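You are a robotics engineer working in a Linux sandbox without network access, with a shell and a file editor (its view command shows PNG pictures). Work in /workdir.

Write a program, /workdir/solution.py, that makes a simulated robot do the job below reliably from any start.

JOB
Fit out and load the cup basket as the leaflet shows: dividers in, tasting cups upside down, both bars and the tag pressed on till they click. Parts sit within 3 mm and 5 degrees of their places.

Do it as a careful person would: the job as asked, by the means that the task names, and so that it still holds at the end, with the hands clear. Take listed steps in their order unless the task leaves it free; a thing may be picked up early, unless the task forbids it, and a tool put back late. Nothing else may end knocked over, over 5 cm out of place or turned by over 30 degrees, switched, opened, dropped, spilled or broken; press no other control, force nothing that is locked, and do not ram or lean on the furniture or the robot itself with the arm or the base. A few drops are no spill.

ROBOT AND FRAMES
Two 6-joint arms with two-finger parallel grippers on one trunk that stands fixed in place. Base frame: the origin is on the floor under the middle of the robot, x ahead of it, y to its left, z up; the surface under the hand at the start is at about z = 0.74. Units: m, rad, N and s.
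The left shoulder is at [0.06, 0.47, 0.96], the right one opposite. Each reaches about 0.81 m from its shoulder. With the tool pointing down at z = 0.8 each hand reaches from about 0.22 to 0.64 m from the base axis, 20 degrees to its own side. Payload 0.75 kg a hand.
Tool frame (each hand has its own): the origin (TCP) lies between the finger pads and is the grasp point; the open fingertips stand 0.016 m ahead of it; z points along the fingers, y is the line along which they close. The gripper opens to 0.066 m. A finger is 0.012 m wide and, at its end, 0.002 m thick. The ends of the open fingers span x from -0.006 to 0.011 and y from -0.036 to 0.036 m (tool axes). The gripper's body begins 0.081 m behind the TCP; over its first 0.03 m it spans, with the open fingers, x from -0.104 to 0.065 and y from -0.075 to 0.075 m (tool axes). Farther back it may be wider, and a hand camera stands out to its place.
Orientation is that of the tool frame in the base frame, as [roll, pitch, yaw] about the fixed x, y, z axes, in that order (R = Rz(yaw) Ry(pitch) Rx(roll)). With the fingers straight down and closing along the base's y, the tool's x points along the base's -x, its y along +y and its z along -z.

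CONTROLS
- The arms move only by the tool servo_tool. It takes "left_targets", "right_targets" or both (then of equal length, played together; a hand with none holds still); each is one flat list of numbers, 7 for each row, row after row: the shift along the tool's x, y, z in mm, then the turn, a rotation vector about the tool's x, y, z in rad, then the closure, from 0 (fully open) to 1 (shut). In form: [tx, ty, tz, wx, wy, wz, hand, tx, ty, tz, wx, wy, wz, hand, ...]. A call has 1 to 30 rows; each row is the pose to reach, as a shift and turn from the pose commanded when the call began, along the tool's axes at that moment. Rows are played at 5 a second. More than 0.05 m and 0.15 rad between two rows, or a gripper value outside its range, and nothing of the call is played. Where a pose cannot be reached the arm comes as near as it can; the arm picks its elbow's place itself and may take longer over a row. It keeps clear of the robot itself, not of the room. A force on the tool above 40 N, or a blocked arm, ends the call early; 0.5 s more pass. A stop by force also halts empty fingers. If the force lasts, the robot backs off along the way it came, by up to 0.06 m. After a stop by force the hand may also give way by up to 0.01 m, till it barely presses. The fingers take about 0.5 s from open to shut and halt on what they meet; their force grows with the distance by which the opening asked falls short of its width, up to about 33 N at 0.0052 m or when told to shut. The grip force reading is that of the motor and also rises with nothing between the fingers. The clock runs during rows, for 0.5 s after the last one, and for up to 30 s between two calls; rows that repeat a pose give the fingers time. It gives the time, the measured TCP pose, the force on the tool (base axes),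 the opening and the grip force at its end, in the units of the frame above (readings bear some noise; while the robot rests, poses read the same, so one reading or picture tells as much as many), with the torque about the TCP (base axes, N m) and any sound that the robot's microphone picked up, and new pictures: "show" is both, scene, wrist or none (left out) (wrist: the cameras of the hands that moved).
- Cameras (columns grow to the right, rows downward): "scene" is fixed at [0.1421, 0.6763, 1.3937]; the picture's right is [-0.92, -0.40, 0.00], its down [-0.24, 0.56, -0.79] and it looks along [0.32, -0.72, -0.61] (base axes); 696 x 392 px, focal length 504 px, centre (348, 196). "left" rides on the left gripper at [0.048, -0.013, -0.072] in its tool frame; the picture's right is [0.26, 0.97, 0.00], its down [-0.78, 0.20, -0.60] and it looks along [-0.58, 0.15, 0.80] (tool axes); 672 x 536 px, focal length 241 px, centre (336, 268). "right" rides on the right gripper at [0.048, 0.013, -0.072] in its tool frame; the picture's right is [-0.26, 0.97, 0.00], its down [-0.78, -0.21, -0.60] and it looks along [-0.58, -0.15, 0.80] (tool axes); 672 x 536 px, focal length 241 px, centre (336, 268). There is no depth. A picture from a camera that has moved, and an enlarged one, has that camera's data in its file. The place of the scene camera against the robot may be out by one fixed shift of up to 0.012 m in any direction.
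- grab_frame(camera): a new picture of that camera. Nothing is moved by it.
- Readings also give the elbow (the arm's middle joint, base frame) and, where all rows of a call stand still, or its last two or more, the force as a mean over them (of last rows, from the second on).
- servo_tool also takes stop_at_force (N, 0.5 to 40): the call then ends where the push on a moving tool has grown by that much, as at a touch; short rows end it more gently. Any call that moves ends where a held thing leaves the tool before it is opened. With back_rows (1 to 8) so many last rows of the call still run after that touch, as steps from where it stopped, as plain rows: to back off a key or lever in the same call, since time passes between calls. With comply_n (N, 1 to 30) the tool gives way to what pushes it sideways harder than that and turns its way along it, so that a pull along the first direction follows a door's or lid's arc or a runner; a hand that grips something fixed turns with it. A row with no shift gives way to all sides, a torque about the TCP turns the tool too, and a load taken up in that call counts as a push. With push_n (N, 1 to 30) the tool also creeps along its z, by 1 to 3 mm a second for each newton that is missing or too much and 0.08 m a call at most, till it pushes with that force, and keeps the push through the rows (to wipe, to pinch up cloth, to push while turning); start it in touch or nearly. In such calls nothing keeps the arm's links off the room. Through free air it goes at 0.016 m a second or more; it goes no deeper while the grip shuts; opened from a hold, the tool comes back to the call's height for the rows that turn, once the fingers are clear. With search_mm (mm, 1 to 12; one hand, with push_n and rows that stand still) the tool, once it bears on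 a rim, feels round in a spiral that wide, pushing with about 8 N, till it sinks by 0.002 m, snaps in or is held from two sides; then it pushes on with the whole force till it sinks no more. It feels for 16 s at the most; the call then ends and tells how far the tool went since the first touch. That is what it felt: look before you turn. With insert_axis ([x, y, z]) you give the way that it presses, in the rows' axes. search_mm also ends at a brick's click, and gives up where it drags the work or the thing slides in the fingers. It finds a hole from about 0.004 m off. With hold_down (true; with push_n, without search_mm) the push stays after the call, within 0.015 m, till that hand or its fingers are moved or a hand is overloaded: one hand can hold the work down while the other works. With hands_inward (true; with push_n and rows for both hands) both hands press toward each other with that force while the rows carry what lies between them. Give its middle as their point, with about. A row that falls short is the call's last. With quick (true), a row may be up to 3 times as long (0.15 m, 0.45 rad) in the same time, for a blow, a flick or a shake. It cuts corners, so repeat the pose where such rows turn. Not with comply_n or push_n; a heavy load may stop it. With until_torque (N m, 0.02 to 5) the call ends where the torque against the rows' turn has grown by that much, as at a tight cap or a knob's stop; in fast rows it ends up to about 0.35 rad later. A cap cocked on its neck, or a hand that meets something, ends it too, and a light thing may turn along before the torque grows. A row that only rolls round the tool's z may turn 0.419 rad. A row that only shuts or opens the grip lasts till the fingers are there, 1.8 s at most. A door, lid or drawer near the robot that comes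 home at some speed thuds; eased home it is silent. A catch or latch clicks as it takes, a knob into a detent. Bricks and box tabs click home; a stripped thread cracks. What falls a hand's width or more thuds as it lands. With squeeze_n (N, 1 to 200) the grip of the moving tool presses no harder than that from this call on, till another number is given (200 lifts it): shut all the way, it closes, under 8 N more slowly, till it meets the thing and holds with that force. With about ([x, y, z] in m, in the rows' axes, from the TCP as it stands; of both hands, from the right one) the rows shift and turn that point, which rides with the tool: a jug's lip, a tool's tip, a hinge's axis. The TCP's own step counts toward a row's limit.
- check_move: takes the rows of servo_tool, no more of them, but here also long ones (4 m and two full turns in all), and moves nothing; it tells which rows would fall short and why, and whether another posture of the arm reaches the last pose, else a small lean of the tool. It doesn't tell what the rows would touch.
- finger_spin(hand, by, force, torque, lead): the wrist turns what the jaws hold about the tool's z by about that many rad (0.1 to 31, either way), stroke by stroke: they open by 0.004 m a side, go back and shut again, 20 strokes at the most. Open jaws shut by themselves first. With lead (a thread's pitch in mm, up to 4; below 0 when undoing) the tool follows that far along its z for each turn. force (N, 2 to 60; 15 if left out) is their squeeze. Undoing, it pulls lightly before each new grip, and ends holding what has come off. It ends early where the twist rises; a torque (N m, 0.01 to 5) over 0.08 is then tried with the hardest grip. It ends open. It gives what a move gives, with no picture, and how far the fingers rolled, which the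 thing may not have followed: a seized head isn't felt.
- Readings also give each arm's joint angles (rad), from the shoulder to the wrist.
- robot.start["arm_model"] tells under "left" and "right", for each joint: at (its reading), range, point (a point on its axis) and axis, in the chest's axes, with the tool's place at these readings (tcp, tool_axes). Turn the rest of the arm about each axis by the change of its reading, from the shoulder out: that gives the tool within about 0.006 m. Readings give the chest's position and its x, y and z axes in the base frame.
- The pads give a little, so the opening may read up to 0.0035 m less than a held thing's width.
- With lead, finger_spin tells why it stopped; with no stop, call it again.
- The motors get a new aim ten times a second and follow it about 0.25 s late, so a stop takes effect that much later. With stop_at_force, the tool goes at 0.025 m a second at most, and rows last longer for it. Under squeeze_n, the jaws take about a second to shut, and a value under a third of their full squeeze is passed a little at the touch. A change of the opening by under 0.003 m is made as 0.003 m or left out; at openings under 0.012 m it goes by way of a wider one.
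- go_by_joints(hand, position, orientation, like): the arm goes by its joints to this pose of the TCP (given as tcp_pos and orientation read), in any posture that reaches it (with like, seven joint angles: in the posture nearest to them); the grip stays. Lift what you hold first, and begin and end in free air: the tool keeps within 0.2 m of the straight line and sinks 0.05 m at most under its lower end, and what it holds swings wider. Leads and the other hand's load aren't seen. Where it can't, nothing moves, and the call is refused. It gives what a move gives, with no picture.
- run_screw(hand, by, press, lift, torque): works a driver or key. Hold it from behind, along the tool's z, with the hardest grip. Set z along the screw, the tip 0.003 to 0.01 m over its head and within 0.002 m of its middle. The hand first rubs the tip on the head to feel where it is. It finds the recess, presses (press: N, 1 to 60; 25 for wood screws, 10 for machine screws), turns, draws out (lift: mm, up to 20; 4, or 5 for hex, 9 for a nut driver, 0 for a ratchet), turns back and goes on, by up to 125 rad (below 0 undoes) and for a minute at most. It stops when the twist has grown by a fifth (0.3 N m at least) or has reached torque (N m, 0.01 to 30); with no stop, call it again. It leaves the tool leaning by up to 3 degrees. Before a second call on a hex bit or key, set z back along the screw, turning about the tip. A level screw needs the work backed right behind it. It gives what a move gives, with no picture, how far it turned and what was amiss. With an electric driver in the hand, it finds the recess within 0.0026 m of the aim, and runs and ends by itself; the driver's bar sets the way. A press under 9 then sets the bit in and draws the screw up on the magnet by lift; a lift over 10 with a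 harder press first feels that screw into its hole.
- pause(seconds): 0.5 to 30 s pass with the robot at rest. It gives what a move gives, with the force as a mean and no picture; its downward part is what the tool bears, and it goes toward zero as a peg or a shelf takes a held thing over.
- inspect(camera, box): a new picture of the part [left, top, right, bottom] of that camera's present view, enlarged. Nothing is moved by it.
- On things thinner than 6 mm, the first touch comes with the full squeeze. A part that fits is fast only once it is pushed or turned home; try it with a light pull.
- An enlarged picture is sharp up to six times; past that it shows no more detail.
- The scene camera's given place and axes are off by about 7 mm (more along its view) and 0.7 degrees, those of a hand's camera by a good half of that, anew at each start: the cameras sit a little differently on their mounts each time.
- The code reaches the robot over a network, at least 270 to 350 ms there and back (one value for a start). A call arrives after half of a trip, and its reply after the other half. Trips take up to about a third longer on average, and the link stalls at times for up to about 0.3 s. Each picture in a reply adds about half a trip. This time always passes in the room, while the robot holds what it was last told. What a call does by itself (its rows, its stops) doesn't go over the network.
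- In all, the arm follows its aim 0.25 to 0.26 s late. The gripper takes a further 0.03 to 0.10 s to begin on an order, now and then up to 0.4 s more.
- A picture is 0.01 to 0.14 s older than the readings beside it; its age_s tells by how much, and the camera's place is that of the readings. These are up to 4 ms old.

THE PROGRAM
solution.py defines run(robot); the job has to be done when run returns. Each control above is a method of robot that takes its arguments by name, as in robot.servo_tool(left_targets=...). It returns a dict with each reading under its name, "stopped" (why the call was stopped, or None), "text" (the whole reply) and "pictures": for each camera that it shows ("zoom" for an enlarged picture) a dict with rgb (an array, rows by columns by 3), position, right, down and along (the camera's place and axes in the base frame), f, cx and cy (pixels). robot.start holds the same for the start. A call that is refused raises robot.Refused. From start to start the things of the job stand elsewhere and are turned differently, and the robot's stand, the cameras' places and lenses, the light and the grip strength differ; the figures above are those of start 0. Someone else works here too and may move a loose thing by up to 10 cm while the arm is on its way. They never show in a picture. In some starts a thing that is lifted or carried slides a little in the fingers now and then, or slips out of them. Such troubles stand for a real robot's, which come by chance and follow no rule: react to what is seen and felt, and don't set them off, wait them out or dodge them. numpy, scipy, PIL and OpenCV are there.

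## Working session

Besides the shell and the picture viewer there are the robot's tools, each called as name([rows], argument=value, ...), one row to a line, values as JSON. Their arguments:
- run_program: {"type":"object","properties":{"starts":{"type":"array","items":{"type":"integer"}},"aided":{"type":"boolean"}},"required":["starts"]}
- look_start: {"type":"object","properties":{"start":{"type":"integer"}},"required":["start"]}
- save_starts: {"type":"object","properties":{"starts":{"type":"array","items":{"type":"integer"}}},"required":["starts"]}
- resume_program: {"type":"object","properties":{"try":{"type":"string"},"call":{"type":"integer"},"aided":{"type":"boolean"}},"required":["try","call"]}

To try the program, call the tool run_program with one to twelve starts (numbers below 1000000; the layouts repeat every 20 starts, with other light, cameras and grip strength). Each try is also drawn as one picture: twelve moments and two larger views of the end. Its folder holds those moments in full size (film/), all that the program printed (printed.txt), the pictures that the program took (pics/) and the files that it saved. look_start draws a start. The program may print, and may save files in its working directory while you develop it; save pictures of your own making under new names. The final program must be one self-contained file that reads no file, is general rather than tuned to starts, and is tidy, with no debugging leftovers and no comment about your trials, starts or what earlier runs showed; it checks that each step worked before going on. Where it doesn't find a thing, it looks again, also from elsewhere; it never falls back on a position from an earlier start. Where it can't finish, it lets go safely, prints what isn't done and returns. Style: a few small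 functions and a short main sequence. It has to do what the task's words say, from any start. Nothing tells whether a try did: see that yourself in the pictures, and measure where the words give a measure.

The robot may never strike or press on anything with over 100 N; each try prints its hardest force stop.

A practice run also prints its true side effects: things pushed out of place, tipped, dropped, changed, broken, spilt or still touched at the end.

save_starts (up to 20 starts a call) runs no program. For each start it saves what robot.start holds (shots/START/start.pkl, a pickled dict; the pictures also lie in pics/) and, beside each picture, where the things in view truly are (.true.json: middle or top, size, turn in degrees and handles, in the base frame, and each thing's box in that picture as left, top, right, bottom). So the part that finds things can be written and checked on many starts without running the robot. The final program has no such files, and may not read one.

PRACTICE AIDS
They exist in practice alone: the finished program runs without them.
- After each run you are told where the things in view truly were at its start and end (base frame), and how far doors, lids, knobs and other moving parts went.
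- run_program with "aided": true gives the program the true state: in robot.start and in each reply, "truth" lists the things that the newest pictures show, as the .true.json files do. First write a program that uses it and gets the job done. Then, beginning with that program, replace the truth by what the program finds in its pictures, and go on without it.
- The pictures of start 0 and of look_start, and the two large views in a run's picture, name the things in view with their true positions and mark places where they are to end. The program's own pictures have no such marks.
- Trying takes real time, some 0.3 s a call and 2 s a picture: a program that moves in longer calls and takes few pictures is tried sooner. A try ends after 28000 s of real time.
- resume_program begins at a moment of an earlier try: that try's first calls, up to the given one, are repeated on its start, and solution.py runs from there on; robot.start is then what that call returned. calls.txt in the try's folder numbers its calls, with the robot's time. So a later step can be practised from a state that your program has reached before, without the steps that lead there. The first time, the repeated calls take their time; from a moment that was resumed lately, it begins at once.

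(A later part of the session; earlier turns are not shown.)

```bash
cd /workdir && cat src/p3_arm.py src/p4_bench.py; cat src/x_div.py; cat src/x_hooks.py; cat dev/b.sh dev/bs.sh
```

```text
# ---------------------------------------------------------------- arms

UPPER_ARM, FOREARM, WRIST, ELBOW_OFFSET, REACH = 305.85, 300., 199.8, .196, 598
TOOL_AXES = pose(turn=(0, np.pi / 2, 0))
LEVERS, STIFFNESS = np.array([650, 650, 400, 200, 200, 120]), np.array([200, 210, 175, 50, 70, 50])


def shoulder(side):
    return np.array([60, 470 * side, 960.])


def forward(side, q):
    """The tool's pose for waist, shoulder, elbow, forearm roll, wrist pitch and wrist roll."""
    return (pose(shoulder(side), (0, 0, q[0])) @ pose(turn=(0, q[1] + ELBOW_OFFSET, 0))
            @ pose((0, 0, UPPER_ARM), (0, q[2] - ELBOW_OFFSET - np.pi / 2, 0)) @ pose((FOREARM, 0, 0), (q[3], 0, 0))
            @ pose(turn=(0, q[4], 0)) @ pose((WRIST, 0, 0), (q[5], 0, 0)) @ TOOL_AXES)


def wrist_from_shoulder(side, T):
    return T[:3, 3] - WRIST * T[:3, 2] - shoulder(side)


def meets_stand(T):
    """Whether the gripper's body comes too near the robot's own stand."""
    return norm(np.maximum(carry(T, (-14, 0, -98))[::2] - (137, 803), 0)) < 148


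def inverse(side, T, reach=UPPER_ARM + FOREARM - .01):
    """The joints for a pose or, where it is out of reach, for the nearest one with the same axes."""
    w = wrist_from_shoulder(side, T)
    bend = np.arccos((min(norm(w), reach) ** 2 - UPPER_ARM ** 2 - FOREARM ** 2) / (2 * UPPER_ARM * FOREARM))
    lean = np.arctan2(norm(w[:2]), w[2]) - np.arctan2(FOREARM * np.sin(bend), UPPER_ARM + FOREARM * np.cos(bend))
    waist = np.arctan2(w[1], w[0])
    M = inv(flat(yaw=waist) @ pose(turn=(0, lean + bend - np.pi / 2, 0))) @ T @ TOOL_AXES.T
    return np.array([waist, lean - ELBOW_OFFSET, bend + ELBOW_OFFSET, np.arctan2(M[1, 0], -M[2, 0]),
                     np.arccos(M[0, 0]), np.arctan2(M[0, 1], M[0, 2])])


def tool_pose(point, azimuth, tilt):
    """Fingers down, leaning by tilt toward the azimuth (degrees), with the camera trailing."""
    return flat(*point, rad(azimuth)) @ pose(turn=(0, np.pi - rad(tilt), 0))


def between(A, B, step):
    """Poses on the straight way from A to B, at most step mm apart."""
    swing, shift = heading(B) - heading(A), (B - A)[:3, 3]
    turn = twist(inv(flat(yaw=swing) @ A) @ B)[3:]
    count = int(max(norm(shift), 250 * (abs(swing) + norm(turn))) / step) + 1
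    return [flat(*A[:3, 3] + shift * k, swing * k) @ pose(-A[:3, 3]) @ A @ pose(turn=turn * k)
            for k in np.arange(1, count + 1) / count]


class Arm:
    """One arm, its hand and its camera. Poses are true ones: the joints' offsets are allowed for."""

    def __init__(self, robot, name):
        self.robot, self.name, self.side = robot, name, 1 if name == 'left' else -1
        self.lens, self.cast = robot.start['pictures'][name], colour_cast(robot.start['pictures'][name])
        axes = Rotation.from_euler('xyz', (-36.65, 0, 90 - 14.85 * self.side), degrees=True)
        self.mount = pose((48.4, -12.8 * self.side, -72.6), axes.as_rotvec())
        self.hand, self.rest = Thing(None, np.eye(4)), tool_pose((300, 380 * self.side, 1030), -20 * self.side, 5)
        self.offsets, self.opening, self.command, self.clicked, self.mate = np.zeros(6), 66, None, False, None
        self.bias = np.eye(4)  # of its camera against the other hand's, when it watches
        self.read(robot.start)

    def call(self, control, **arguments):
        """Work a control and read both arms, since the idle one sags; gives why it was stopped, if it was."""
        try:
            reply = control(**arguments)
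        except self.robot.Refused as refusal:
            raise Trouble(str(refusal)) from refusal
        self.read(reply)
        self.mate.read(reply)
        self.clicked |= any(word in reply['text'] for word in ('snap', 'click'))
        return reply['stopped']

    def read(self, reply):
        turn = Rotation.from_euler('xyz', reply[self.name + '_orientation']).as_rotvec()
        self.reading = inverse(self.side, pose(np.multiply(reply[self.name + '_tcp_pos'], 1000), turn))
        self.gap, self.posture = reply[self.name + '_finger_gap'] * 1000, reply[self.name + '_joint angles']
        self.hand.T = forward(self.side, self.reading + self.offsets)
        self.hand.shape = hand_shape(self.side, round(self.gap))

    def slack(self, q):
        """Gravity and friction make a joint rest anywhere in a band: its middle and half width."""
        out = norm(wrist_from_shoulder(self.side, forward(self.side, q))[:2])
        return np.array([0, -.043 * out, -11, 0, -1, 0]) / 1000, np.array([5, 6 + .016 * out, 9, 4, 3, 5]) / 1000

    def joints(self, T):
        """What the joints read when the tool is truly at T."""
        return inverse(self.side, T, REACH) - self.offsets

    def swing(self, T):
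        """Go by the joints; after this the robot's commanded pose is known."""
        command = self.joints(T) + self.slack(self.joints(T))[0]
        T = forward(self.side, command)
        self.call(self.robot.go_by_joints, hand=self.name, position=(T[:3, 3] / 1000).tolist(), like=self.posture,
                  orientation=Rotation.from_matrix(T[:3, :3]).as_euler('xyz').tolist())
        self.command = command

    def send(self, rows, **options):
        """Play up to 30 poses; gives why the call was stopped, if it was."""
        origin = inv(forward(self.side, self.command))
        targets = [float(value) for T in rows for value in (*twist(origin @ T), 1 - self.opening / 66)]
        stopped = self.call(self.robot.servo_tool, **{self.name + '_targets': targets}, **options)
        if norm((forward(self.side, self.reading + self.slack(self.reading)[0]) - rows[-1])[:3, 3]) > 35:
            stopped = stopped or f'the {self.name} hand falls short'
        self.command = self.reading if stopped else inverse(self.side, rows[-1])
        return stopped

    def play(self, commands, **options):
        """Play joint commands; after a stop, rise into free air and take up the commanded pose anew."""
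        path = [forward(self.side, q) for q in [self.command, *commands]]
        rows = [row for A, B in zip(path, path[1:]) for row in between(A, B, 35)]
        for first in range(0, len(rows), 30):
            stopped = self.send(rows[first:first + 30], **options)
            if stopped:
                self.send([flat(z=z) @ forward(self.side, self.command) for z in range(12, 73, 12)])
                self.swing(self.hand.T)
                raise Trouble(stopped)

    def move(self, *goals, step=28, **options):
        """Go through the goals on straight lines, leading each joint by its slack."""
        joints = [self.joints(T) for A, B in zip([self.hand.T, *goals], goals) for T in between(A, B, step)]
        commands, lead = [], 0
        for before, q in zip([self.reading, *joints], joints):
            (middle, half), lead = self.slack(q), np.clip(lead + (q - before) * LEVERS, -1, 1)
            commands.append(q + middle + lead * half)
        self.play(commands + [commands[-1]] * 2 + [q + middle], **options)

    def off(self, T):
        """How far the tool is from T; its height counts less, a turn as at the end of a bar."""
        return max(norm((self.hand.T - T)[:3, 3] * (1, 1, .6)), 110 * norm(twist(inv(self.hand.T) @ T)[3:]))

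    def settle(self, T, within=1., tries=4):
        """Nudge the joints till the tool is at T."""
        goal, extra = self.joints(T), np.zeros((3, 6))
        middle, half = self.slack(goal)
        for _ in range(tries):
            if self.off(T) < within:
                break
            short = goal - self.reading
            way = (np.sign(short) * (abs(short) * LEVERS > .4)).astype(int)
            self.play([goal + middle + way * half + extra[way, range(6)]] * 3 + [goal + middle])
            extra[way, range(6)] += abs(way) * np.clip(goal - self.reading, -.25 * half, .25 * half)

    def press(self, T, force):
        """Bear straight down with the fingertips, by sending each joint on by its share of the load."""
        q, tip = self.joints(T), (8, 0, 16)
        rises = [carry(forward(self.side, q + step) - forward(self.side, q), tip)[2] for step in np.eye(6) / 1000]
        load = force * np.array(rises) / STIFFNESS
        self.play([q + self.slack(q)[0] - k * load for k in (.2, .4, .6, .8, 1, 1, 1, 1, .6, .3, .1)])

    def grip(self, opening, **options):
        """Set the fingers' opening while the arm holds still."""
        self.opening = opening
        self.play([self.command] * 5, **options)

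    def travel(self, T, height):
        """Go to T by way of the given height."""
        self.move(*(flat(z=max(0, height - P[2, 3])) @ P for P in (self.hand.T, T)), T)

    def aim(self, point, azimuth, tilt, distance):
        """The pose from which the camera sees a point just past the fingertips; the azimuth is toward the other arm."""
        camera = tool_pose(point, -azimuth * self.side, tilt) @ pose(np.multiply((.14, 0, -.99), distance))
        return camera @ pose(-self.mount[:3, 3])

    def look(self, points=None, margin=0):
        """A view of everything, or enlarged round the given points."""
        camera = Thing(None, self.hand.T @ self.mount)
        if points is None:
            picture = self.robot.grab_frame(camera=self.name)['pictures'][self.name]
        else:
            corners = box(*zip(points.min(0) - margin, points.max(0) + margin))
            size, seen = np.array(self.lens['rgb'].shape[1::-1]), carry(inv(camera.T), corners)
            seen = np.clip(size / 2 + self.lens['f'] * seen[:, :2] / np.maximum(seen[:, 2:], 10), 0, size)
            half = size / 2 * np.clip((np.ptp(seen, axis=0) / size).max(), .25, .98)
            middle = np.clip((seen.min(0) + seen.max(0)) / 2, half, size - half)
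            window = np.r_[middle - half, middle + half].round().astype(int).tolist()
            picture = self.robot.inspect(camera=self.name, box=window)['pictures']['zoom']
        view = View(picture, camera, self.cast)
        for s in (-1, 1):
            view.blank(carry(inv(self.mount), finger(s, 85) + (0, s * self.gap / 2, 0)))
        return view

    def find_fingers(self):
        """Set the camera's mount by where the open fingertips show, against one background after another."""
        for azimuth in (0, 45, 90):
            self.move(self.aim((480, 150 * self.side, 740), azimuth, 0, 280))
            camera, picture = Thing(None, self.mount), self.robot.grab_frame(camera=self.name)
            views = [View(p, camera, self.cast) for p in (self.lens, picture['pictures'][self.name])]
            camera.T = inv(seek(views, FINGERTIPS, np.eye(4), (4, 4, 6, 0, 0, 0), (3, 2, 1))) @ camera.T
            spreads = {Thing(FINGERTIPS, np.eye(4)): np.zeros(6), camera: (2.5, 2.5, 5, .004, .004, .004)}
            if fit(views, spreads, (), (2, 1, .5)) > .38:
                self.mount = camera.T
                return
        raise Trouble(f'the {self.name} fingertips are not seen')


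# ---------------------------------------------------------------- the bench

def around(T, half, top):
    """The corners of a box that stands round a pose."""
    return carry(T, box((-half[0], half[0]), (-half[1], half[1]), (0, top)))


def sight_basket(view, middle, half):
    """The basket's pose as one view from an uncalibrated arm shows it, or None."""
    for T in scan([view], BASKET, middle, half, 2):
        T = seek([view], BASKET, T, (10, 10, 12, .06, .06, .08), (8, 6, 5, 4, 3, 3, 2, 2))
        basket = Thing(BASKET, T)
        if fit([view], {basket: (5, 5, 5, .03, .03, .03)}, (), (4, 3, 2, 2, 1.5, 1, 1, .7)) > .45:
            return basket.T


def reconcile(arms, sightings):
    """Set the joints' offsets so that all sightings show one basket, flat on the table; gives its pose."""
    spread = np.r_[rad([2, .3, .3, 4, 2, 3]), .5, .5, .7, rad([.3] * 3)]

    def errors(state):
        for arm, part in zip(arms, state[4:].reshape(2, 12) * spread):
            arm.offsets, arm.skew = part[:6], pose(part[6:9], part[9:])
        misses = [twist(inv(flat(*state[:4])) @ forward(arm.side, q + arm.offsets) @ arm.skew @ seen)
                  for arm, q, seen in sightings]
        return np.r_[np.ravel(np.divide(misses, (.7, .7, .7, .002, .002, .002))), (state[2] - 740) / 5, state[4:]]

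    state = least_squares(errors, np.r_[550, 0, 740, np.zeros(25)], loss='soft_l1', f_scale=2).x
    errors(state)
    return flat(*state[:4])


def calibrate(arms):
    """Look at the basket from several sides with each hand, and learn where the hands truly are."""
    sightings, basket = [], None
    for arm in arms:
        arm.find_fingers()
        count = 0
        for azimuth, tilt, distance in ((40, 25, 380), (65, 35, 330), (90, 28, 250), (5, 30, 250), (45, 10, 300),
                                        (75, 15, 380), (20, 20, 350)):
            middle = (560, 60, 740) if basket is None else basket[:3, 3]
            arm.move(arm.aim(middle, azimuth, tilt, distance))
            view = arm.look(around(basket, (150, 170), 70) if count else None)
            T = sight_basket(view, middle, (80, 80) if count else (200, 250))
            if T is not None:
                sightings.append((arm, arm.reading, inv(arm.hand.T) @ T))
                basket, count = reconcile(arms, sightings), count + 1
                arm.hand.T = forward(arm.side, arm.reading + arm.offsets)
            if count == 4:
                break
        else:
            raise Trouble('the basket is not found')
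        arm.move(arm.rest)
    for arm in arms:
        arm.mount = arm.skew @ arm.mount
    return basket

# ---- dividers only; pictures after the grip and along the carry
_br=Bench.bring
def _b2(self,arm,part,T):
    if part.shape is not SHORT: return _br(self,arm,part,T)
    got=[]; arm.move=lambda *g,**k:got.extend(g); _br(self,arm,part,T); del arm.move
    _log('BRING',arm.hand.T[:3,3],*[P[:3,3].round() for P in got])
    arm.robot.grab_frame(camera=arm.name); _log('pic grip')
    arm.move(*got,step=22)
    arm.robot.grab_frame(camera=arm.name); arm.robot.grab_frame(camera='scene'); _log('pic end')
Bench.bring=_b2
STEPS=STEPS[:3]+STEPS[3:]
_f3=Bench.fit_part
class _End(Exception): pass
def _f4(self,kind,place):
    if len(self.fitted)==3: raise _End
    return _f3(self,kind,place)
Bench.fit_part=_f4
def persist(step,bench,tries):
    for _ in range(min(tries,3)):
        try: return step(bench)
        except _End: return
        except (Trouble,ValueError) as t: print('Trouble:',t)


# ================= development hooks (not part of the final program)
import pickle,time,io,sys,traceback
np.set_printoptions(suppress=True,linewidth=200,precision=1)
_G=globals(); _N=[0]; _CALL=[0]; _PIC=[None]
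_SH={id(v):k for k,v in list(_G.items()) if isinstance(v,Shape)}
_hs=hand_shape
def hand_shape(side,gap):
    s=_hs(side,gap); _SH[id(s)]=(side,gap); return s
import argparse
class _P(pickle.Pickler):
    def reducer_override(self,o):
        return (argparse.Namespace,(),o.__dict__) if isinstance(o,Thing) else NotImplemented
    def persistent_id(self,o):
        if isinstance(o,Shape): return ('S',_SH[id(o)])
        if isinstance(o,View): return ('V',o.src,o.camera,o.cast,np.packbits(o.clear))
_vi=View.__init__
def _vinit(self,picture,camera,cast): _vi(self,picture,camera,cast); self.src,self.cast=_PIC[0],cast
View.__init__=_vinit
def _ov(v,things,scene):
    im=(255*((v.image**2-.01).clip(0,1))**.8).astype(np.uint8)
    for t,c in zip(things[::-1],((255,0,0),(255,255,0),(0,255,0))):
        i,o=visible_edges(v,t,scene); p=np.floor(v.pixels(carry(v.relative(t),t.shape.points[i]))+.5).astype(int); im[p[:,1],p[:,0]]=c
    return im
_SUP=[None]; _fit=fit
def fit(*a,**k): _SUP[0]=_fit(*a,**k); return _SUP[0]

_LOC=[0]; _loc=locate
def locate(*a): r=_loc(*a); _LOC[0]=round(100*r); return r
def _log(*a): print(f'[{_CALL[0]}]',*a,file=open('trace.txt','a'))
def _wrapv(name):
    f=_G[name]
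    def g(views,*a,**k):
        things=[x for x in a if isinstance(x,Thing)]; T0=[t.T for t in things]
        if len(views)<3 and not _IN[0]:
            with open(f'v{_CALL[0]:03d}_{name}.pkl','wb') as fh: _P(fh).dump((views,a,k))
        r=f(views,*a,**k)
        if len(views)<3 and not _IN[0]:
            cv2.imwrite(f'v{_CALL[0]:03d}_{name}.jpg',np.hstack([_ov(v,things,a[len(things)]) for v in views])[...,::-1],[1,92])
            if name=='align' or not _IN[0]: _log(name,round(100*r),_LOC[0],*[twist(inv(A)@t.T)*[1,1,1,57.3,57.3,57.3] for A,t in zip(T0,things)])
        return r
    _G[name]=g
for _n in('refind','align'): _wrapv(_n)
_IN=[0]; _rf=refind_fallen
def refind_fallen(views,thing,rests,middle,scene,support):
    _IN[0]=1; r=_rf(views,thing,rests,middle,scene,support); _IN[0]=0; _log('fallen',r,thing.T[2,:3])
    if r: cv2.imwrite(f'v{_CALL[0]:03d}_refind.jpg',_ov(views[0],[thing],scene)[...,::-1])
    return r
class _R:
    def __init__(s,r): s.r=r; s.start=r.start; s.Refused=r.Refused
    def __getattr__(s,n):
        def f(**k):
            _CALL[0]+=1; r=getattr(s.r,n)(**k)
            if n in('grab_frame','inspect'): _PIC[0]=_CALL[0]
            else:
                h='left' if 'left_targets' in k or k.get('hand')=='left' else 'right'
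                t=' | '.join(l for l in r['text'].split('\n') if any(w in l.lower() for w in('heard',)))
                open('log.txt','a').write(f"{_CALL[0]} {n} {h} {[(a,b) for a,b in k.items() if 'targets' not in a]} rows {len(k.get(h+'_targets',[]))//7} tcp {np.multiply(r[h+'_tcp_pos'],1000)} F {r[h+'_ft_force']} gap {r[h+'_finger_gap']} {r[h+'_gripper_force']} stopped {r['stopped']} {t}\n")
                if r['stopped'] or t: _log('stop:',str(r['stopped'])[:70],t[:100],r[h+'_ft_force']); open('texts.txt','a').write(f"--- {_CALL[0]}\n{r['text']}\n")
            return r
        return f
def _wrapm(name,desc):
    f=getattr(Bench,name)
    def g(self,*a,**k):
        try: return f(self,*a,**k)
        finally: _log(name,desc(self,*a,**k))
    setattr(Bench,name,g)
_wrapm('take',lambda b,kind,part,p:f"{kind.name} {part.world()[:2,3]} {p.arm.name} up {part.world()[2,:3]} tilt {np.degrees(np.arccos(-p.grip.pick[2,2])):.0f} g {p.grip.pick[1,3]:.0f} w {p.grip.width} cost {p.cost:.1f} gap {p.arm.gap:.1f}")
_wrapm('survey',lambda b:f"B {b.basket.T[:3,3]} edge {b.edge or 0:.0f} "+' '.join(f"{_SH[id(t.shape)]}{t.T[:2,3].round().astype(int)}" for t in b.scene()[1:] if t and not t.holder))
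_wrapm('press_home',lambda b,p,a,m,f:f'{f} clicks {a.clicked}')
_wrapm('put_down',lambda b,a,p,T:f'{T.world()[:3,3]}')
_ovw=Bench.overview
def _o(self):
    views=_ovw(self)
    with open(f's{_CALL[0]:03d}.pkl','wb') as fh: _P(fh).dump(views)
    with open(f'sb{_CALL[0]:03d}.pkl','wb') as fh: _dumpb(self,fh)
    return views
Bench.overview=_o
_watch=Bench.watch
def _w(self,arm,part,place):
    m=_watch(self,arm,part,place)
    _log('  miss',twist(inv(flat(*place[:3,3]))@inv(self.basket.T)@part.world()@inv(place)@flat(*place[:3,3]))*[1,1,1,57.3,57.3,57.3],'held' if part.holder is arm.hand else 'FREE',_SH[id(part.shape)])
    return m
Bench.watch=_w
class _PB(_P):
    def persistent_id(self,o):
        if isinstance(o,_R): return ('R',)
        if isinstance(o,np.ndarray) and o.size>1e5: return ('Z',o.shape)
        return _P.persistent_id(self,o)
def _dumpb(self,fh): _PB(fh).dump(({k:v for k,v in self.__dict__.items() if k not in('arms','sidesteps')},[{k:v for k,v in a.__dict__.items() if k not in('last','mate')} for a in self.arms]))
_fp=Bench.fit_part
def _f(self,kind,place):
    with open(f'ck{_CALL[0]:03d}.pkl','wb') as fh: _dumpb(self,fh)
    _log('STEP',len(self.fitted),'cpu',round(time.process_time()))
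    return _fp(self,kind,place)
Bench.fit_part=_f
_CK=None #CK
if _CK:
    import base64
    _work=work
    _AT=[0]
    def work(bench):
        _AT[0]+=1
        if _AT[0]>1: return _work(bench)
        class U(pickle.Unpickler):
            def find_class(s,m,n): return (lambda:Thing(None,None)) if n=='Namespace' else super().find_class(m,n)
            def persistent_load(s,p):
                return bench.arms[0].robot if p[0]=='R' else np.zeros(p[1],np.uint8) if p[0]=='Z' else _G[p[1]] if isinstance(p[1],str) else hand_shape(*p[1])
        b,arms=U(io.BytesIO(base64.b64decode(_CK))).load(); bench.__dict__.update(b)
        for a,d in zip(bench.arms,arms): a.clicked=False; a.__dict__.update(d)
        #INJECT
        for kind,place in STEPS[len(bench.fitted):]: bench.fit_part(kind,place)
    def _ai(self,robot,name): self.robot=robot
    Arm.__init__=_ai
_read=Arm.read; _REC=[]
def _rd(self,reply):
    _read(self,reply); self.last=reply
Arm.read=_rd
_play=Arm.play
def _pl(self,commands,**k):
    try: return _play(self,commands,**k)
    finally: _REC.append((_CALL[0],self.side,self.command,self.reading,self.last[self.name+'_ft_force'],self.last[self.name+'_wrist_torque'],commands[-2:]))
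Arm.play=_pl
_run=run
_print=print
def print(*a,**k):
    _print(*a,**k)
    if not k: _log('PRINT',*a)
def run(robot):
    t0=time.process_time()
    try: _run(_R(robot))
    except Exception: _log('CRASH',traceback.format_exc()); raise
    finally: pickle.dump(_REC,open('rec.pkl','wb')); print('cpu',round(time.process_time()-t0))
#!/bin/sh
/workdir/dev/build.sh p0_head.py p1_shapes.py p2_vision.py p3_arm.py p4_bench.py p5_job.py x_hooks.py
#!/bin/sh
/workdir/dev/build.sh p0_head.py p1_shapes.py p2_vision.py p3_arm.py p4_bench.py p5_job.py x_hooks.py x_stress.py
```

```bash
cd /workdir && ls runs | tail -30; ls runs/046_start143 | head; cat runs/046_start143/printed.txt | head -40; sed -n 1,5p runs/046_start143/calls.txt | cut -c1-300; cat tmp/slides.py
```

```text
045_start125
045_start126
045_start127
045_start128
045_start129
045_start130
045_start131
045_start132
045_start133
045_start134
045_start135
046_start136
046_start137
046_start138
046_start139
046_start140
046_start141
046_start142
046_start143
046_start144
046_start145
046_start146
046_start147
047_start143
047_start72
047_start89
048_start143
049_start143
050_start143
051_start143
cal.pkl
calls.txt
film
film.png
pics
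printed.txt
solution.py
Trouble: the part is not seen at the basket
Trouble: the short divider is no longer where it was
Trouble: stopped in row 7 (left hand): the force on the tool passed its limit at 40 N (the readings are from after the stop); the commanded pose is now the measured one
Trouble: the short divider is not seated
Trouble: stopped in row 8 (left hand): the force on the tool passed its limit at 40 N (the readings are from after the stop); the commanded pose is now the measured one
Trouble: the part is not seen at the basket
Trouble: the short divider is not seated
Trouble: the part is not seen at the basket
Trouble: the short divider is not seated
Trouble: the short divider is not seated
Trouble: the short divider is not seated
Trouble: the short divider is not seated
Not done: short divider, short divider, cup, cup, cup, cup, cup, cup, bar, bar, tag
1 1.5 s go_by_joints
2 3.7 s go_by_joints
3 7.4 s servo_tool
4 7.8 s grab_frame
5 11.8 s servo_tool
import glob,re,numpy as np,collections
np.set_printoptions(suppress=True,linewidth=200,precision=1)
N=collections.Counter(); out=[]
for f in sorted(glob.glob('runs/0[23][0-9]_*/trace.txt')):
    b=int(f[5:8])
    if b not in(27,28,29,35,36,39): continue
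    L=open(f).read().split('\n'); take=None; first=False
    for i,l in enumerate(L):
        m=re.match(r'\[(\d+)\] take (.*?) \[.* g (-?\d+) ',l)
        if m: take=(m.group(2),int(m.group(3))); first=True; N[take[0],abs(take[1])>8]+=1
        m=re.match(r'\[(\d+)\] align (\d+) \d+ \[.*?\] \[(.*?)\]',l)
        if m and take and 'held' in L[i+1]:
            v=np.array(m.group(3).split(),float)
            if first and take[0]!='cup' and (np.linalg.norm(v[:3])>3.5 or abs(v[3])>2.5): out.append((take,f[5:16],m.group(1),m.group(2),v))
            first=False
print(N)
for o in sorted(out,key=lambda o:o[0]): print(*o)
```

```bash
cd /workdir && for d in runs/0{27,29,35,36,37,43,44,45,46}_start*; do n=$(grep -ciE "left the|slip|leaves|out of" $d/printed.txt); if [ "$n" != 0 ]; then echo "$d: $(grep -iE 'left the|slip|leaves|out of' $d/printed.txt | cut -c1-110 | tr '\n' '|')"; fi; done
```

```text
runs/027_start40: Trouble: stopped in row 7 (right hand): the held thing left the tool; the commanded pose is now the measured o|
runs/029_start61: Trouble: stopped in row 8 (left hand): the held thing left the tool; the commanded pose is now the measured on|
runs/036_start76: Trouble: stopped in row 8 (left hand): the held thing left the tool; the commanded pose is now the measured on|
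runs/036_start81: Trouble: stopped in row 6 (left hand): the held thing left the tool; the commanded pose is now the measured on|Trouble: stopped in row 5 (left hand): the held thing left the tool; the commanded pose is now the measured on|
runs/036_start82: Trouble: stopped in row 7 (left hand): the held thing left the tool; the commanded pose is now the measured on|
runs/036_start85: Trouble: stopped in row 4 (right hand): the held thing left the tool; the commanded pose is now the measured o|
runs/037_start89: Trouble: stopped in row 6 (right hand): the held thing left the tool; the commanded pose is now the measured o|
runs/037_start92: Trouble: stopped in row 10 (right hand): the held thing left the tool; the commanded pose is now the measured |
runs/037_start95: Trouble: stopped in row 9 (left hand): the held thing left the tool; the commanded pose is now the measured on|
runs/043_start109: Trouble: stopped in row 5 (left hand): the held thing left the tool; the commanded pose is now the measured on|
runs/043_start111: Trouble: stopped in row 9 (left hand): the held thing left the tool; the commanded pose is now the measured on|
runs/044_start112: Trouble: stopped in row 6 (right hand): the held thing left the tool; the commanded pose is now the measured o|
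runs/044_start122: Trouble: stopped in row 5 (right hand): the held thing left the tool; the commanded pose is now the measured o|Trouble: stopped in row 5 (left hand): the held thing left the tool; the commanded pose is now the measured on|
runs/045_start126: Trouble: stopped in row 5 (right hand): the held thing left the tool; the commanded pose is now the measured o|
runs/045_start132: Trouble: stopped in row 8 (right hand): the held thing left the tool; the commanded pose is now the measured o|Trouble: stopped in row 6 (right hand): the held thing left the tool; the commanded pose is now the measured o|
runs/046_start138: Trouble: stopped in row 11 (left hand): the held thing left the tool; the commanded pose is now the measured o|
```

```bash
cd /workdir && for d in runs/0{27,29,35,36}_start*; do awk -v d=$d '/ take /{t=$0} /left the tool/&&/PRINT/{print d, substr(t,1,100)}' $d/trace.txt; done; cat dev/rep.py | head -60; ls runs/045_start126/pics | head -5; ls runs/045_start126/pics | wc -l
```

```text
runs/027_start40 [260] take cup [ 501.6 -148.8] right tilt 27 g -3 w 50 gap 48.3
runs/029_start61 [366] take bar [609.3 421.4] left tilt 22 g -38 w 18 gap 16.8
runs/036_start76 [151] take cup [456.1 -62.1] left up [0. 0. 1.] tilt 27 g -3 w 50 cost 5.5 gap 48.6
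runs/036_start81 [242] take cup [635.3 328. ] left up [0. 0. 1.] tilt 22 g -2 w 50 cost 2.9 gap 50.0
runs/036_start81 [301] take cup [530.1 331.9] left up [0. 0. 1.] tilt 10 g 1 w 50 cost 1.5 gap 50.2
runs/036_start82 [329] take cup [390.6 281.1] left up [0. 0. 1.] tilt 16 g -0 w 50 cost 3.4 gap 49.3
runs/036_start85 [187] take cup [ 302.8 -175.2] right up [0. 0. 1.] tilt 27 g -3 w 50 cost 2.7 gap 48.6
"""offline replay of a hook-free run from its pictures"""
from core import *
import core
class Fake:
    Refused=KeyError
    def __init__(s,d):
        s.files=[f for f in sorted(glob.glob(d+'/pics/*.png'),key=lambda f:int(os.path.basename(f).split('_')[0])) if '/000_' not in f]; s.i=0
        s.start={'pictures':{n:load(f'{d}/pics/000_{n}.png') for n in('left','right')}}
    def grab_frame(s,camera,box=None):
        p=load(s.files[s.i]); s.i+=1; return {'pictures':{camera:p,'zoom':p}}
    inspect=grab_frame
Arm.read=lambda s,r:None
for n in('move','travel','swing','grip','settle'): setattr(Arm,n,lambda *a,**k:None)
_look=Arm.look
def look(s,points=None,margin=0):
    p=load(s.robot.files[s.robot.i]); C=np.eye(4); C[:3,:3]=Rotation.from_matrix(np.array([p['right'],p['down'],p['along']]).T).as_matrix(); C[:3,3]=np.multiply(p['position'],1000 if abs(np.array(p['position'])).max()<5 else 1)
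    M=pose((48.4,-12.8*s.side,-72.6),Rotation.from_euler('xyz',(-36.65,0,90-14.85*s.side),degrees=True).as_rotvec())
    s.reading=inverse(s.side,C@inv(M)); s.hand.T=forward(s.side,s.reading+s.offsets); s.gap=getattr(s,'gap',66); s.hand.shape=hand_shape(s.side,66)
    return _look(s,None)
Arm.look=look
def bench(run):
    d=f'/workdir/runs/{run}'; R=Fake(d); b=Bench(R); c=f'{d}/cal.pkl'
    if not os.path.exists(c):
        T=calibrate(b.arms); pickle.dump((T,[(a.offsets,a.mount) for a in b.arms]),open(c,'wb'))
    T,A=pickle.load(open(c,'rb'))
    for a,(o,m) in zip(b.arms,A): a.offsets,a.mount,a.gap=o,m,66
    b.basket=Thing(BASKET,T); b.table=T[2,3]; b.rack.T=flat(x=-175)@T
    k=[os.path.basename(f).split('_')[1][0] for f in R.files]; k=''.join(k)
    b.surveys=[i for i in range(len(k)) if k[i:i+6]=='lllrrr']
    return b
def views_at(b,n):
    b.arms[0].robot.i=b.surveys[n]; return [a.look() for a in b.arms for _ in range(3)]
def survey_at(b,n,fitted=0):
    v=views_at(b,n); b.overview=lambda:v
    b.fitted=[Thing(k.shape,p,b.basket) for k,p in STEPS[:fitted]]
    if fitted>=3: b.loose=[t for t in b.loose if t.holder is not b.rack]
    b.survey(); return v
N={id(v):k for k,v in list(globals().items()) if isinstance(v,Shape)}
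def tell(b): print(' '.join(f"{N[id(t.shape)]}{t.world()[:2,3].round().astype(int)}{np.degrees(heading(t.world())):.0f}" for t in b.scene() if t not in b.fitted))
000_left.json
000_left.png
000_right.json
000_right.png
000_scene.json
338
```

```bash
cd /workdir && grep -n -A14 "STEP 1 " runs/035_start72/trace.txt | cut -c1-220 | head -50; cat runs/037_start89/printed.txt | cut -c1-140
```

```text
14:[64] STEP 1 cpu 16
15-[67] refind 87 87 [ 0.8 -0.2  0.   0.   0.  -0.3]
16-[69] refind 92 92 [0.4 0.1 0.  0.  0.  0. ]
17-[71] take short divider [376.6  25. ] left up [0. 0. 1.] tilt 16 g -30 w 4 cost 2.2 gap 3.0
18-[75] align 59 60 [-0.  -0.1  0.4 -0.1 -0.1 -0.1] [ 1.1  0.5  1.3  0.1 -0.  -0.9]
19-[75]   miss [-0.4 -2.  56.6 -0.1  0.1 -0.8] held SHORT
20-[83] align 64 64 [ 0.   0.2  0.1  0.  -0.  -0. ] [ 0.1 -0.1  0.4 -0.   0.  -0.2]
21-[83]   miss [-0.2 -0.4 34.1  0.2  0.1 -0.2] held SHORT
22-[86] align 66 55 [ 1.2 -0.9 -0.1  0.1  0.1  0.2] [-0.9  3.7  5.2 10.   0.   0.4]
23-[86]   miss [  2.8  -0.7  20.9  -0.1 -10.5   0. ] held SHORT
24-[89] align 75 65 [ 1.6 -1.3 -0.3 -0.1 -0.1  0.4] [-0.5  3.3  6.1 10.2  0.   0.5]
25-[89]   miss [  3.   -0.6  20.7  -0.2 -10.4   0. ] held SHORT
26-[92] align 67 58 [-0.5 -0.4  0.4 -0.   0.1  0. ] [ 0.2  2.7  5.1  8.  -0.   0. ]
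27-[92]   miss [  2.8  -0.3  21.1  -2.1 -10.3  -0.1] held SHORT
28-[97] align 40 29 [ 0.1  0.2 -0.1  0.  -0.1  0. ] [-5.1 -0.3  3.6 -5.6 -0.   2.6]
--
32:[114] STEP 1 cpu 28
33-[117] refind 28 28 [-0.3  1.1  0.  -0.   0.  -0.7]
34-[117] take short divider [516.5  56.6] left up [0.  0.1 1. ] tilt 22 g -22 w 4 cost 2.7 gap 65.6
35-[117] PRINT Trouble: the short divider is no longer where it was
36-[133] survey B [515.8  16.  739.7] edge 242 RACK[341  23] CUP[ 352 -162] CUP[ 472 -175] CUP[350 182] CUP[472 194] CUP[ 547 -168] CUP[556 208] BAR[483 292] BAR[ 439 -262] TAG[267 207]
37:[133] STEP 1 cpu 32
38-[136] refind 28 28 [-0.3  0.9  0.   0.   0.  -1. ]
39-[136] take short divider [516.9  56.9] left up [0.  0.1 1. ] tilt 22 g -22 w 4 cost 2.7 gap 65.6
40-[136] PRINT Trouble: the short divider is no longer where it was
41-[152] survey B [515.5  15.9 739.7] edge 242 RACK[341  24] CUP[ 472 -174] CUP[350 182] CUP[ 352 -162] CUP[472 193] CUP[ 546 -167] CUP[556 208] BAR[482 291] BAR[ 439 -262] TAG[267 207]
42:[152] STEP 1 cpu 38
43-[155] refind 89 89 [ 0.4 -0.8  0.   0.   0.  -0. ]
44-[157] refind 96 96 [ 0.3 -0.2  0.   0.   0.  -0.1]
45-[159] take short divider [307.7  21.3] left up [0. 0. 1.] tilt 22 g -22 w 4 cost 2.2 gap 3.0
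46-[163] align 59 56 [ 0.2  0.3  0.2  0.  -0.1 -0.2] [ 0.9 -1.   1.4 -0.2  0.  -1. ]
47-[163]   miss [-0.8 -3.2 59.8 -0.4  0.1 -0.6] held SHORT
48-[171] align 55 54 [-0.4  0.7  0.2 -0.   0.1 -0.2] [-0.2 -0.1  0.  -0.  -0.   0.6]
49-[171]   miss [-0.8 -2.6 38.2 -0.3  0.   0.8] held SHORT
50-[174] align 42 37 [ 1.1 -0.2 -0.6  0.   0.  -0.2] [-2.5  0.2  0.4  4.4 -0.   4.7]
51-[174]   miss [-0.9 -9.9 20.8 -2.  -5.5  5.3] held SHORT
52-[177] align 68 63 [ 0.  -0.2  0.2  0.  -0.1 -0.1] [-2.2  1.9  1.   1.5 -0.1  7.4]
53-[177]   miss [ -0.  -10.1  20.5  -1.7  -2.4   7.8] held SHORT
54-[180] align 43 38 [ 0.   0.1  0.1 -0.  -0.  -0. ] [3.1 3.7 5.4 6.3 0.  0.6]
55-[180]   miss [  2.6 -16.1  25.7  -2.2  -7.2   2.2] held SHORT
56-[185] align 48 48 [-0.7  1.3  0.3  0.1 -0.1 -0.3] [-0.4  0.2 -2.5  0.1 -0.   0.5]
--
60:[202] STEP 1 cpu 51
61-[205] refind 23 23 [-0.4 -0.8  0.  -0.   0.   1.3]
62-[205] take short divider [518.9  38.5] left up [0.  0.1 1. ] tilt 22 g -22 w 4 cost 2.7 gap 65.9
63-[205] PRINT Trouble: the short divider is no longer where it was
64-[221] survey B [515.8  17.7 739.7] edge 242 RACK[340  23] CUP[349 182] CUP[ 352 -163] CUP[ 472 -176] CUP[471 194] CUP[ 547 -169] CUP[556 208] BAR[482 291] BAR[ 437 -262] TAG[267 207]
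65:[221] STEP 1 cpu 56
66-[224] refind 25 25 [-2.1 -5.   0.   0.   0.   7.1]
67-[224] take short divider [518.8  37.9] left up [0.  0.1 1. ] tilt 22 g -22 w 4 cost 2.7 gap 65.9
Trouble: the part is not seen at the basket
Trouble: the cup is no longer where it was
Trouble: no rack is found
Trouble: no rack is found
Trouble: no rack is found
Trouble: no rack is found
Trouble: no rack is found
Trouble: no rack is found
Trouble: no rack is found
Trouble: no rack is found
Trouble: stopped in row 6 (right hand): the held thing left the tool; the commanded pose is now the measured one
Trouble: no rack is found
Not done: bar, bar, tag
```

```bash
cd /workdir && cat dev/par.sh dev/t8.py dev/ed.py; head -30 dev/core.py; python tmp/slides.py | cut -c1-200
```

```text
#!/bin/sh
export OMP_NUM_THREADS=1 OPENBLAS_NUM_THREADS=1; cd /workdir/dev
python $1 0 1 2 3 4 5 6 7 8 9 > ../tmp/o1 2>&1 & python $1 10 11 12 13 14 15 16 17 18 19 > ../tmp/o2 2>&1; wait; cat ../tmp/o1 ../tmp/o2
from core import *
import core
N={id(v):k for k,v in list(globals().items()) if isinstance(v,Shape)}
LOG=[]
class A:
    def __init__(s,r,n): s.side=1 if n=='left' else -1; s.name=n[0]; s.clicked=False; s.hand=Thing(hand_shape(s.side,20),np.eye(4))
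    def move(s,*g,**k): s.hand.T=g[-1]; s.top=max(T[2,3] for T in g)
    def settle(s,*a): pass
core.Arm=A
def take(b,kind,part,p):
    g=p.grip.pick; p.arm.hand.T=part.world()@p.start@g
    LOG.append(f"{kind.name[0]}{p.arm.name.upper()}{np.degrees(np.arccos(-g[2,2])):.0f}{'/%.0f'%g[1,3] if abs(g[1,3])>8 and kind is not TASTING_CUP else ''}:{p.cost:.0f}")
    return True
Bench.take=take; Bench.let_go=lambda b,a:None
def lower(b,kind,part,arm,place): arm.hand.T=b.basket.T@place@inv(part.T)
Bench.lower=lower; Bench.seat=lambda *a:None
def make(L):
    things,e=pickle.load(open(f'/workdir/tmp/lay{L}.pkl','rb'))
    b=Bench(None); b.basket=Thing(BASKET,things[0][1]); b.rack.T=things[1][1]; b.table=b.basket.T[2,3]; b.edge=b.basket.T[0,3]-271
    b.loose+=[Thing(globals()[n],T) for n,T in things[2:]]; b.stands=[T[:2,3] for n,T in things]
    ys=np.concatenate([carry(t.world(),t.shape.points)[:,1] for t in b.scene()]); b.span=ys.min(),ys.max()
    return b
if __name__=='__main__':
  for L in map(int,sys.argv[1:]):
    b=make(L); B0=b.basket.T; R0=b.rack.T; LOG.clear(); t=time.time()
    if B0[0,3]>535: b.draw_in()
    LOG.append('|')
    try:
        for kind,place in STEPS: b.fit_part(kind,place)
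    except Trouble as e: LOG.append(str(e))
    print(L,b.basket.T[:2,3].round(),round(norm(b.rack.T-R0)),*LOG,round(time.time()-t),flush=True)
def edit(p,pairs):
    p='/workdir/src/'+p; s=open(p).read()
    for a,b in pairs:
        assert s.count(a)==1,(s.count(a),a)
        s=s.replace(a,b)
    open(p,'w').write(s)
import sys; sys.path.insert(0,'/workdir/dev')
import os
for f in('p0_head','p1_shapes','p2_vision','p3_arm','p4_bench','p5_job'):
    if os.path.exists(f'/workdir/src/{f}.py'): exec(compile(open(f'/workdir/src/{f}.py').read(),f'/workdir/src/{f}.py','exec'))
import util
from util import load,pickle,glob
import time
np.set_printoptions(suppress=True,linewidth=220,precision=2)
def overlay(v,things,scene=(),col=(255,0,0)):
    im=(255*((v.image**2-.01).clip(0,1))**.8).astype(np.uint8)
    for t in things:
        i,o=visible_edges(v,t,scene)
        for u,w in np.floor(v.pixels(carry(v.relative(t),t.shape.points[i]))+.5).astype(int): im[w,u]=col
    return im
def small(im,k=.66): return cv2.resize(im,None,fx=k,fy=k,interpolation=cv2.INTER_AREA)
def show(ims,cols=2,path='/workdir/tmp/a.png'): util.sheet(ims,cols,path)
def survey_views(L):
    d=glob.glob(f'/workdir/runs/01[56]_start{20+L}')[0]
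    B,V,LOG=pickle.load(open(d+'/survey.pkl','rb'))
    fs=[f for f in sorted(glob.glob(d+'/pics/*.png')) if '/000_' not in f][-6:]; out=[]
    for f,r in zip(fs,V):
        v=View(load(f),Thing(None,r['T']),r['cast']); v.clear=np.unpackbits(r['clear'])[:v.clear.size].reshape(v.clear.shape); out.append(v)
    return out,B

def picfile(d,n):
    return sorted(glob.glob(f'{d}/pics/{n:03d}_*.png'))
def undump(path):
    d=os.path.dirname(path)
    class U(pickle.Unpickler):
        def find_class(s,m,n):
Counter({('cup', False): 368, ('bar', True): 123, ('short divider', True): 116, ('tag', False): 60, ('long divider', False): 52, ('long divider', True): 36, ('basket', True): 30, ('bar', False): 22, (
('bar', -91) 035_start70 430 72 [-0.4 -1.7 -7.2 -3.9 -0.   0.2]
('bar', -85) 029_start62 372 72 [ 0.1 -1.6 -6.6 -3.2 -0.  -0.1]
('bar', -43) 035_start66 359 68 [ 0.3 -6.7 -0.5 -2.4 -0.  -0.3]
('bar', -43) 035_start67 356 72 [-0.3 -6.2 -0.7 -0.2  0.   0.1]
('bar', -43) 035_start70 375 67 [-0.3 -3.5 -1.6  0.  -0.   0.2]
('bar', -43) 036_start82 402 62 [ 0.2  5.5 -0.9 -0.1 -0.   0. ]
('bar', -43) 036_start83 313 69 [-0.2 -8.6  1.  -0.1  0.   0.2]
('bar', -43) 039_start16 419 68 [ 0.2 -0.4 -2.4 -3.  -0.  -0.1]
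('bar', -41) 029_start55 454 70 [ 1.2  5.5 -2.1  1.2 -0.   0.5]
('bar', -41) 029_start62 418 78 [-0.6 -6.5  5.9  2.5  0.   0.1]
('bar', -41) 029_start63 318 63 [-1.7 -2.9 -2.5 -1.7 -0.   1.2]
('bar', -41) 035_start66 405 67 [ 0.1  4.1 -4.5 -3.9 -0.   0.1]
('bar', -41) 035_start68 341 69 [ 0.1 -8.8  1.6  0.8  0.   0.2]
('bar', -41) 036_start78 336 66 [-0.   8.  -4.6 -4.2  0.  -0.2]
('bar', -41) 036_start79 374 71 [-0.   2.3 -2.2 -2.7  0.  -0.4]
('bar', -40) 029_start61 531 72 [-1.8 -1.7 -2.4 -4.6  0.  -0. ]
('bar', -40) 029_start61 607 73 [ -1.6 -19.    1.2  -0.6   0.    0.1]
('bar', -40) 029_start61 679 74 [-1.7  3.1 -0.5  0.  -0.   0.2]
('bar', -40) 036_start77 365 68 [ 0.   5.9 -1.9 -0.2 -0.  -0.1]
('bar', -40) 036_start78 387 72 [-0.2  3.4 -2.3 -0.4  0.   0.4]
('bar', -40) 036_start80 349 67 [ 0.2  3.9 -2.1 -0.2  0.  -0.4]
('bar', -39) 029_start54 409 55 [-0.1  5.2 -2.4 -0.4 -0.  -0.1]
('bar', -39) 029_start58 347 67 [ 0.8  9.2 -3.1 -0.3  0.  -0.8]
('bar', -39) 029_start62 342 71 [ 0.2  6.8 -2.8  0.1  0.  -0.2]
('bar', -38) 029_start52 291 67 [ 1.7  6.5 -4.   1.7 -0.   0.2]
('bar', -38) 029_start53 381 72 [ 0.5 11.3 -2.1 -0.2 -0.  -0.6]
('bar', -38) 029_start54 363 62 [ 0.2  5.9 -1.2  0.1 -0.   0.2]
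('bar', -38) 029_start57 429 69 [ 0.2  5.1 -3.8 -2.5 -0.   0.1]
('bar', -38) 029_start59 292 68 [ 0.4  4.1 -0.9  0.3  0.   0.2]
('bar', -38) 029_start60 343 67 [-0.   7.1 -3.4  0.  -0.   0.2]
('bar', -38) 029_start60 373 61 [-0.   5.9 -0.5 -0.   0.   0.2]
('bar', -38) 035_start73 389 72 [ 0.2  6.6 -0.3 -0.2 -0.  -0.4]
('bar', -38) 035_start74 294 67 [ 0.3  5.   0.4  0.2  0.  -0.2]
('bar', -38) 036_start84 331 70 [ 0.1  2.1 -8.1 -5.4 -0.  -0. ]
('bar', -36) 029_start61 337 66 [-0.1  4.7  0.6  0.1 -0.  -0.2]
('bar', -36) 029_start62 611 71 [-0.1 -2.3 -3.1 -2.7 -0.  -0.5]
('bar', -36) 029_start62 673 36 [ 0.7 -1.5 -3.8 -7.   0.  -1.4]
('bar', -36) 035_start69 572 72 [ 0.   2.5 -3.1 -3.8 -0.   0.1]
('bar', -36) 039_start3/ 456 55 [-0.3 -5.8  0.2 -0.8 -0.   0.1]
('bar', -35) 029_start63 352 57 [ 0.   8.2 -1.8 -0.2  0.  -0.2]
('bar', -35) 039_start3/ 486 71 [-0.1  3.9 -2.4 -3.7 -0.   0.1]
('long divider', -66) 035_start66 82 74 [ 0.1 20.1 -6.6 -4.9 -0.   0.1]
('short divider', -22) 029_start52 107 72 [ 0.2 -4.3  1.1  0.   0.  -0.6]
('short divider', -19) 029_start62 106 81 [ 0.1 -2.5 -1.7 -2.6  0.  -0. ]
('short divider', -19) 035_start69 72 79 [ 0.1 -1.7 -1.7 -3.3 -0.   0.2]
('short divider', -19) 036_start83 73 76 [-0.  -3.1 -2.1 -4.  -0.   0. ]
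```

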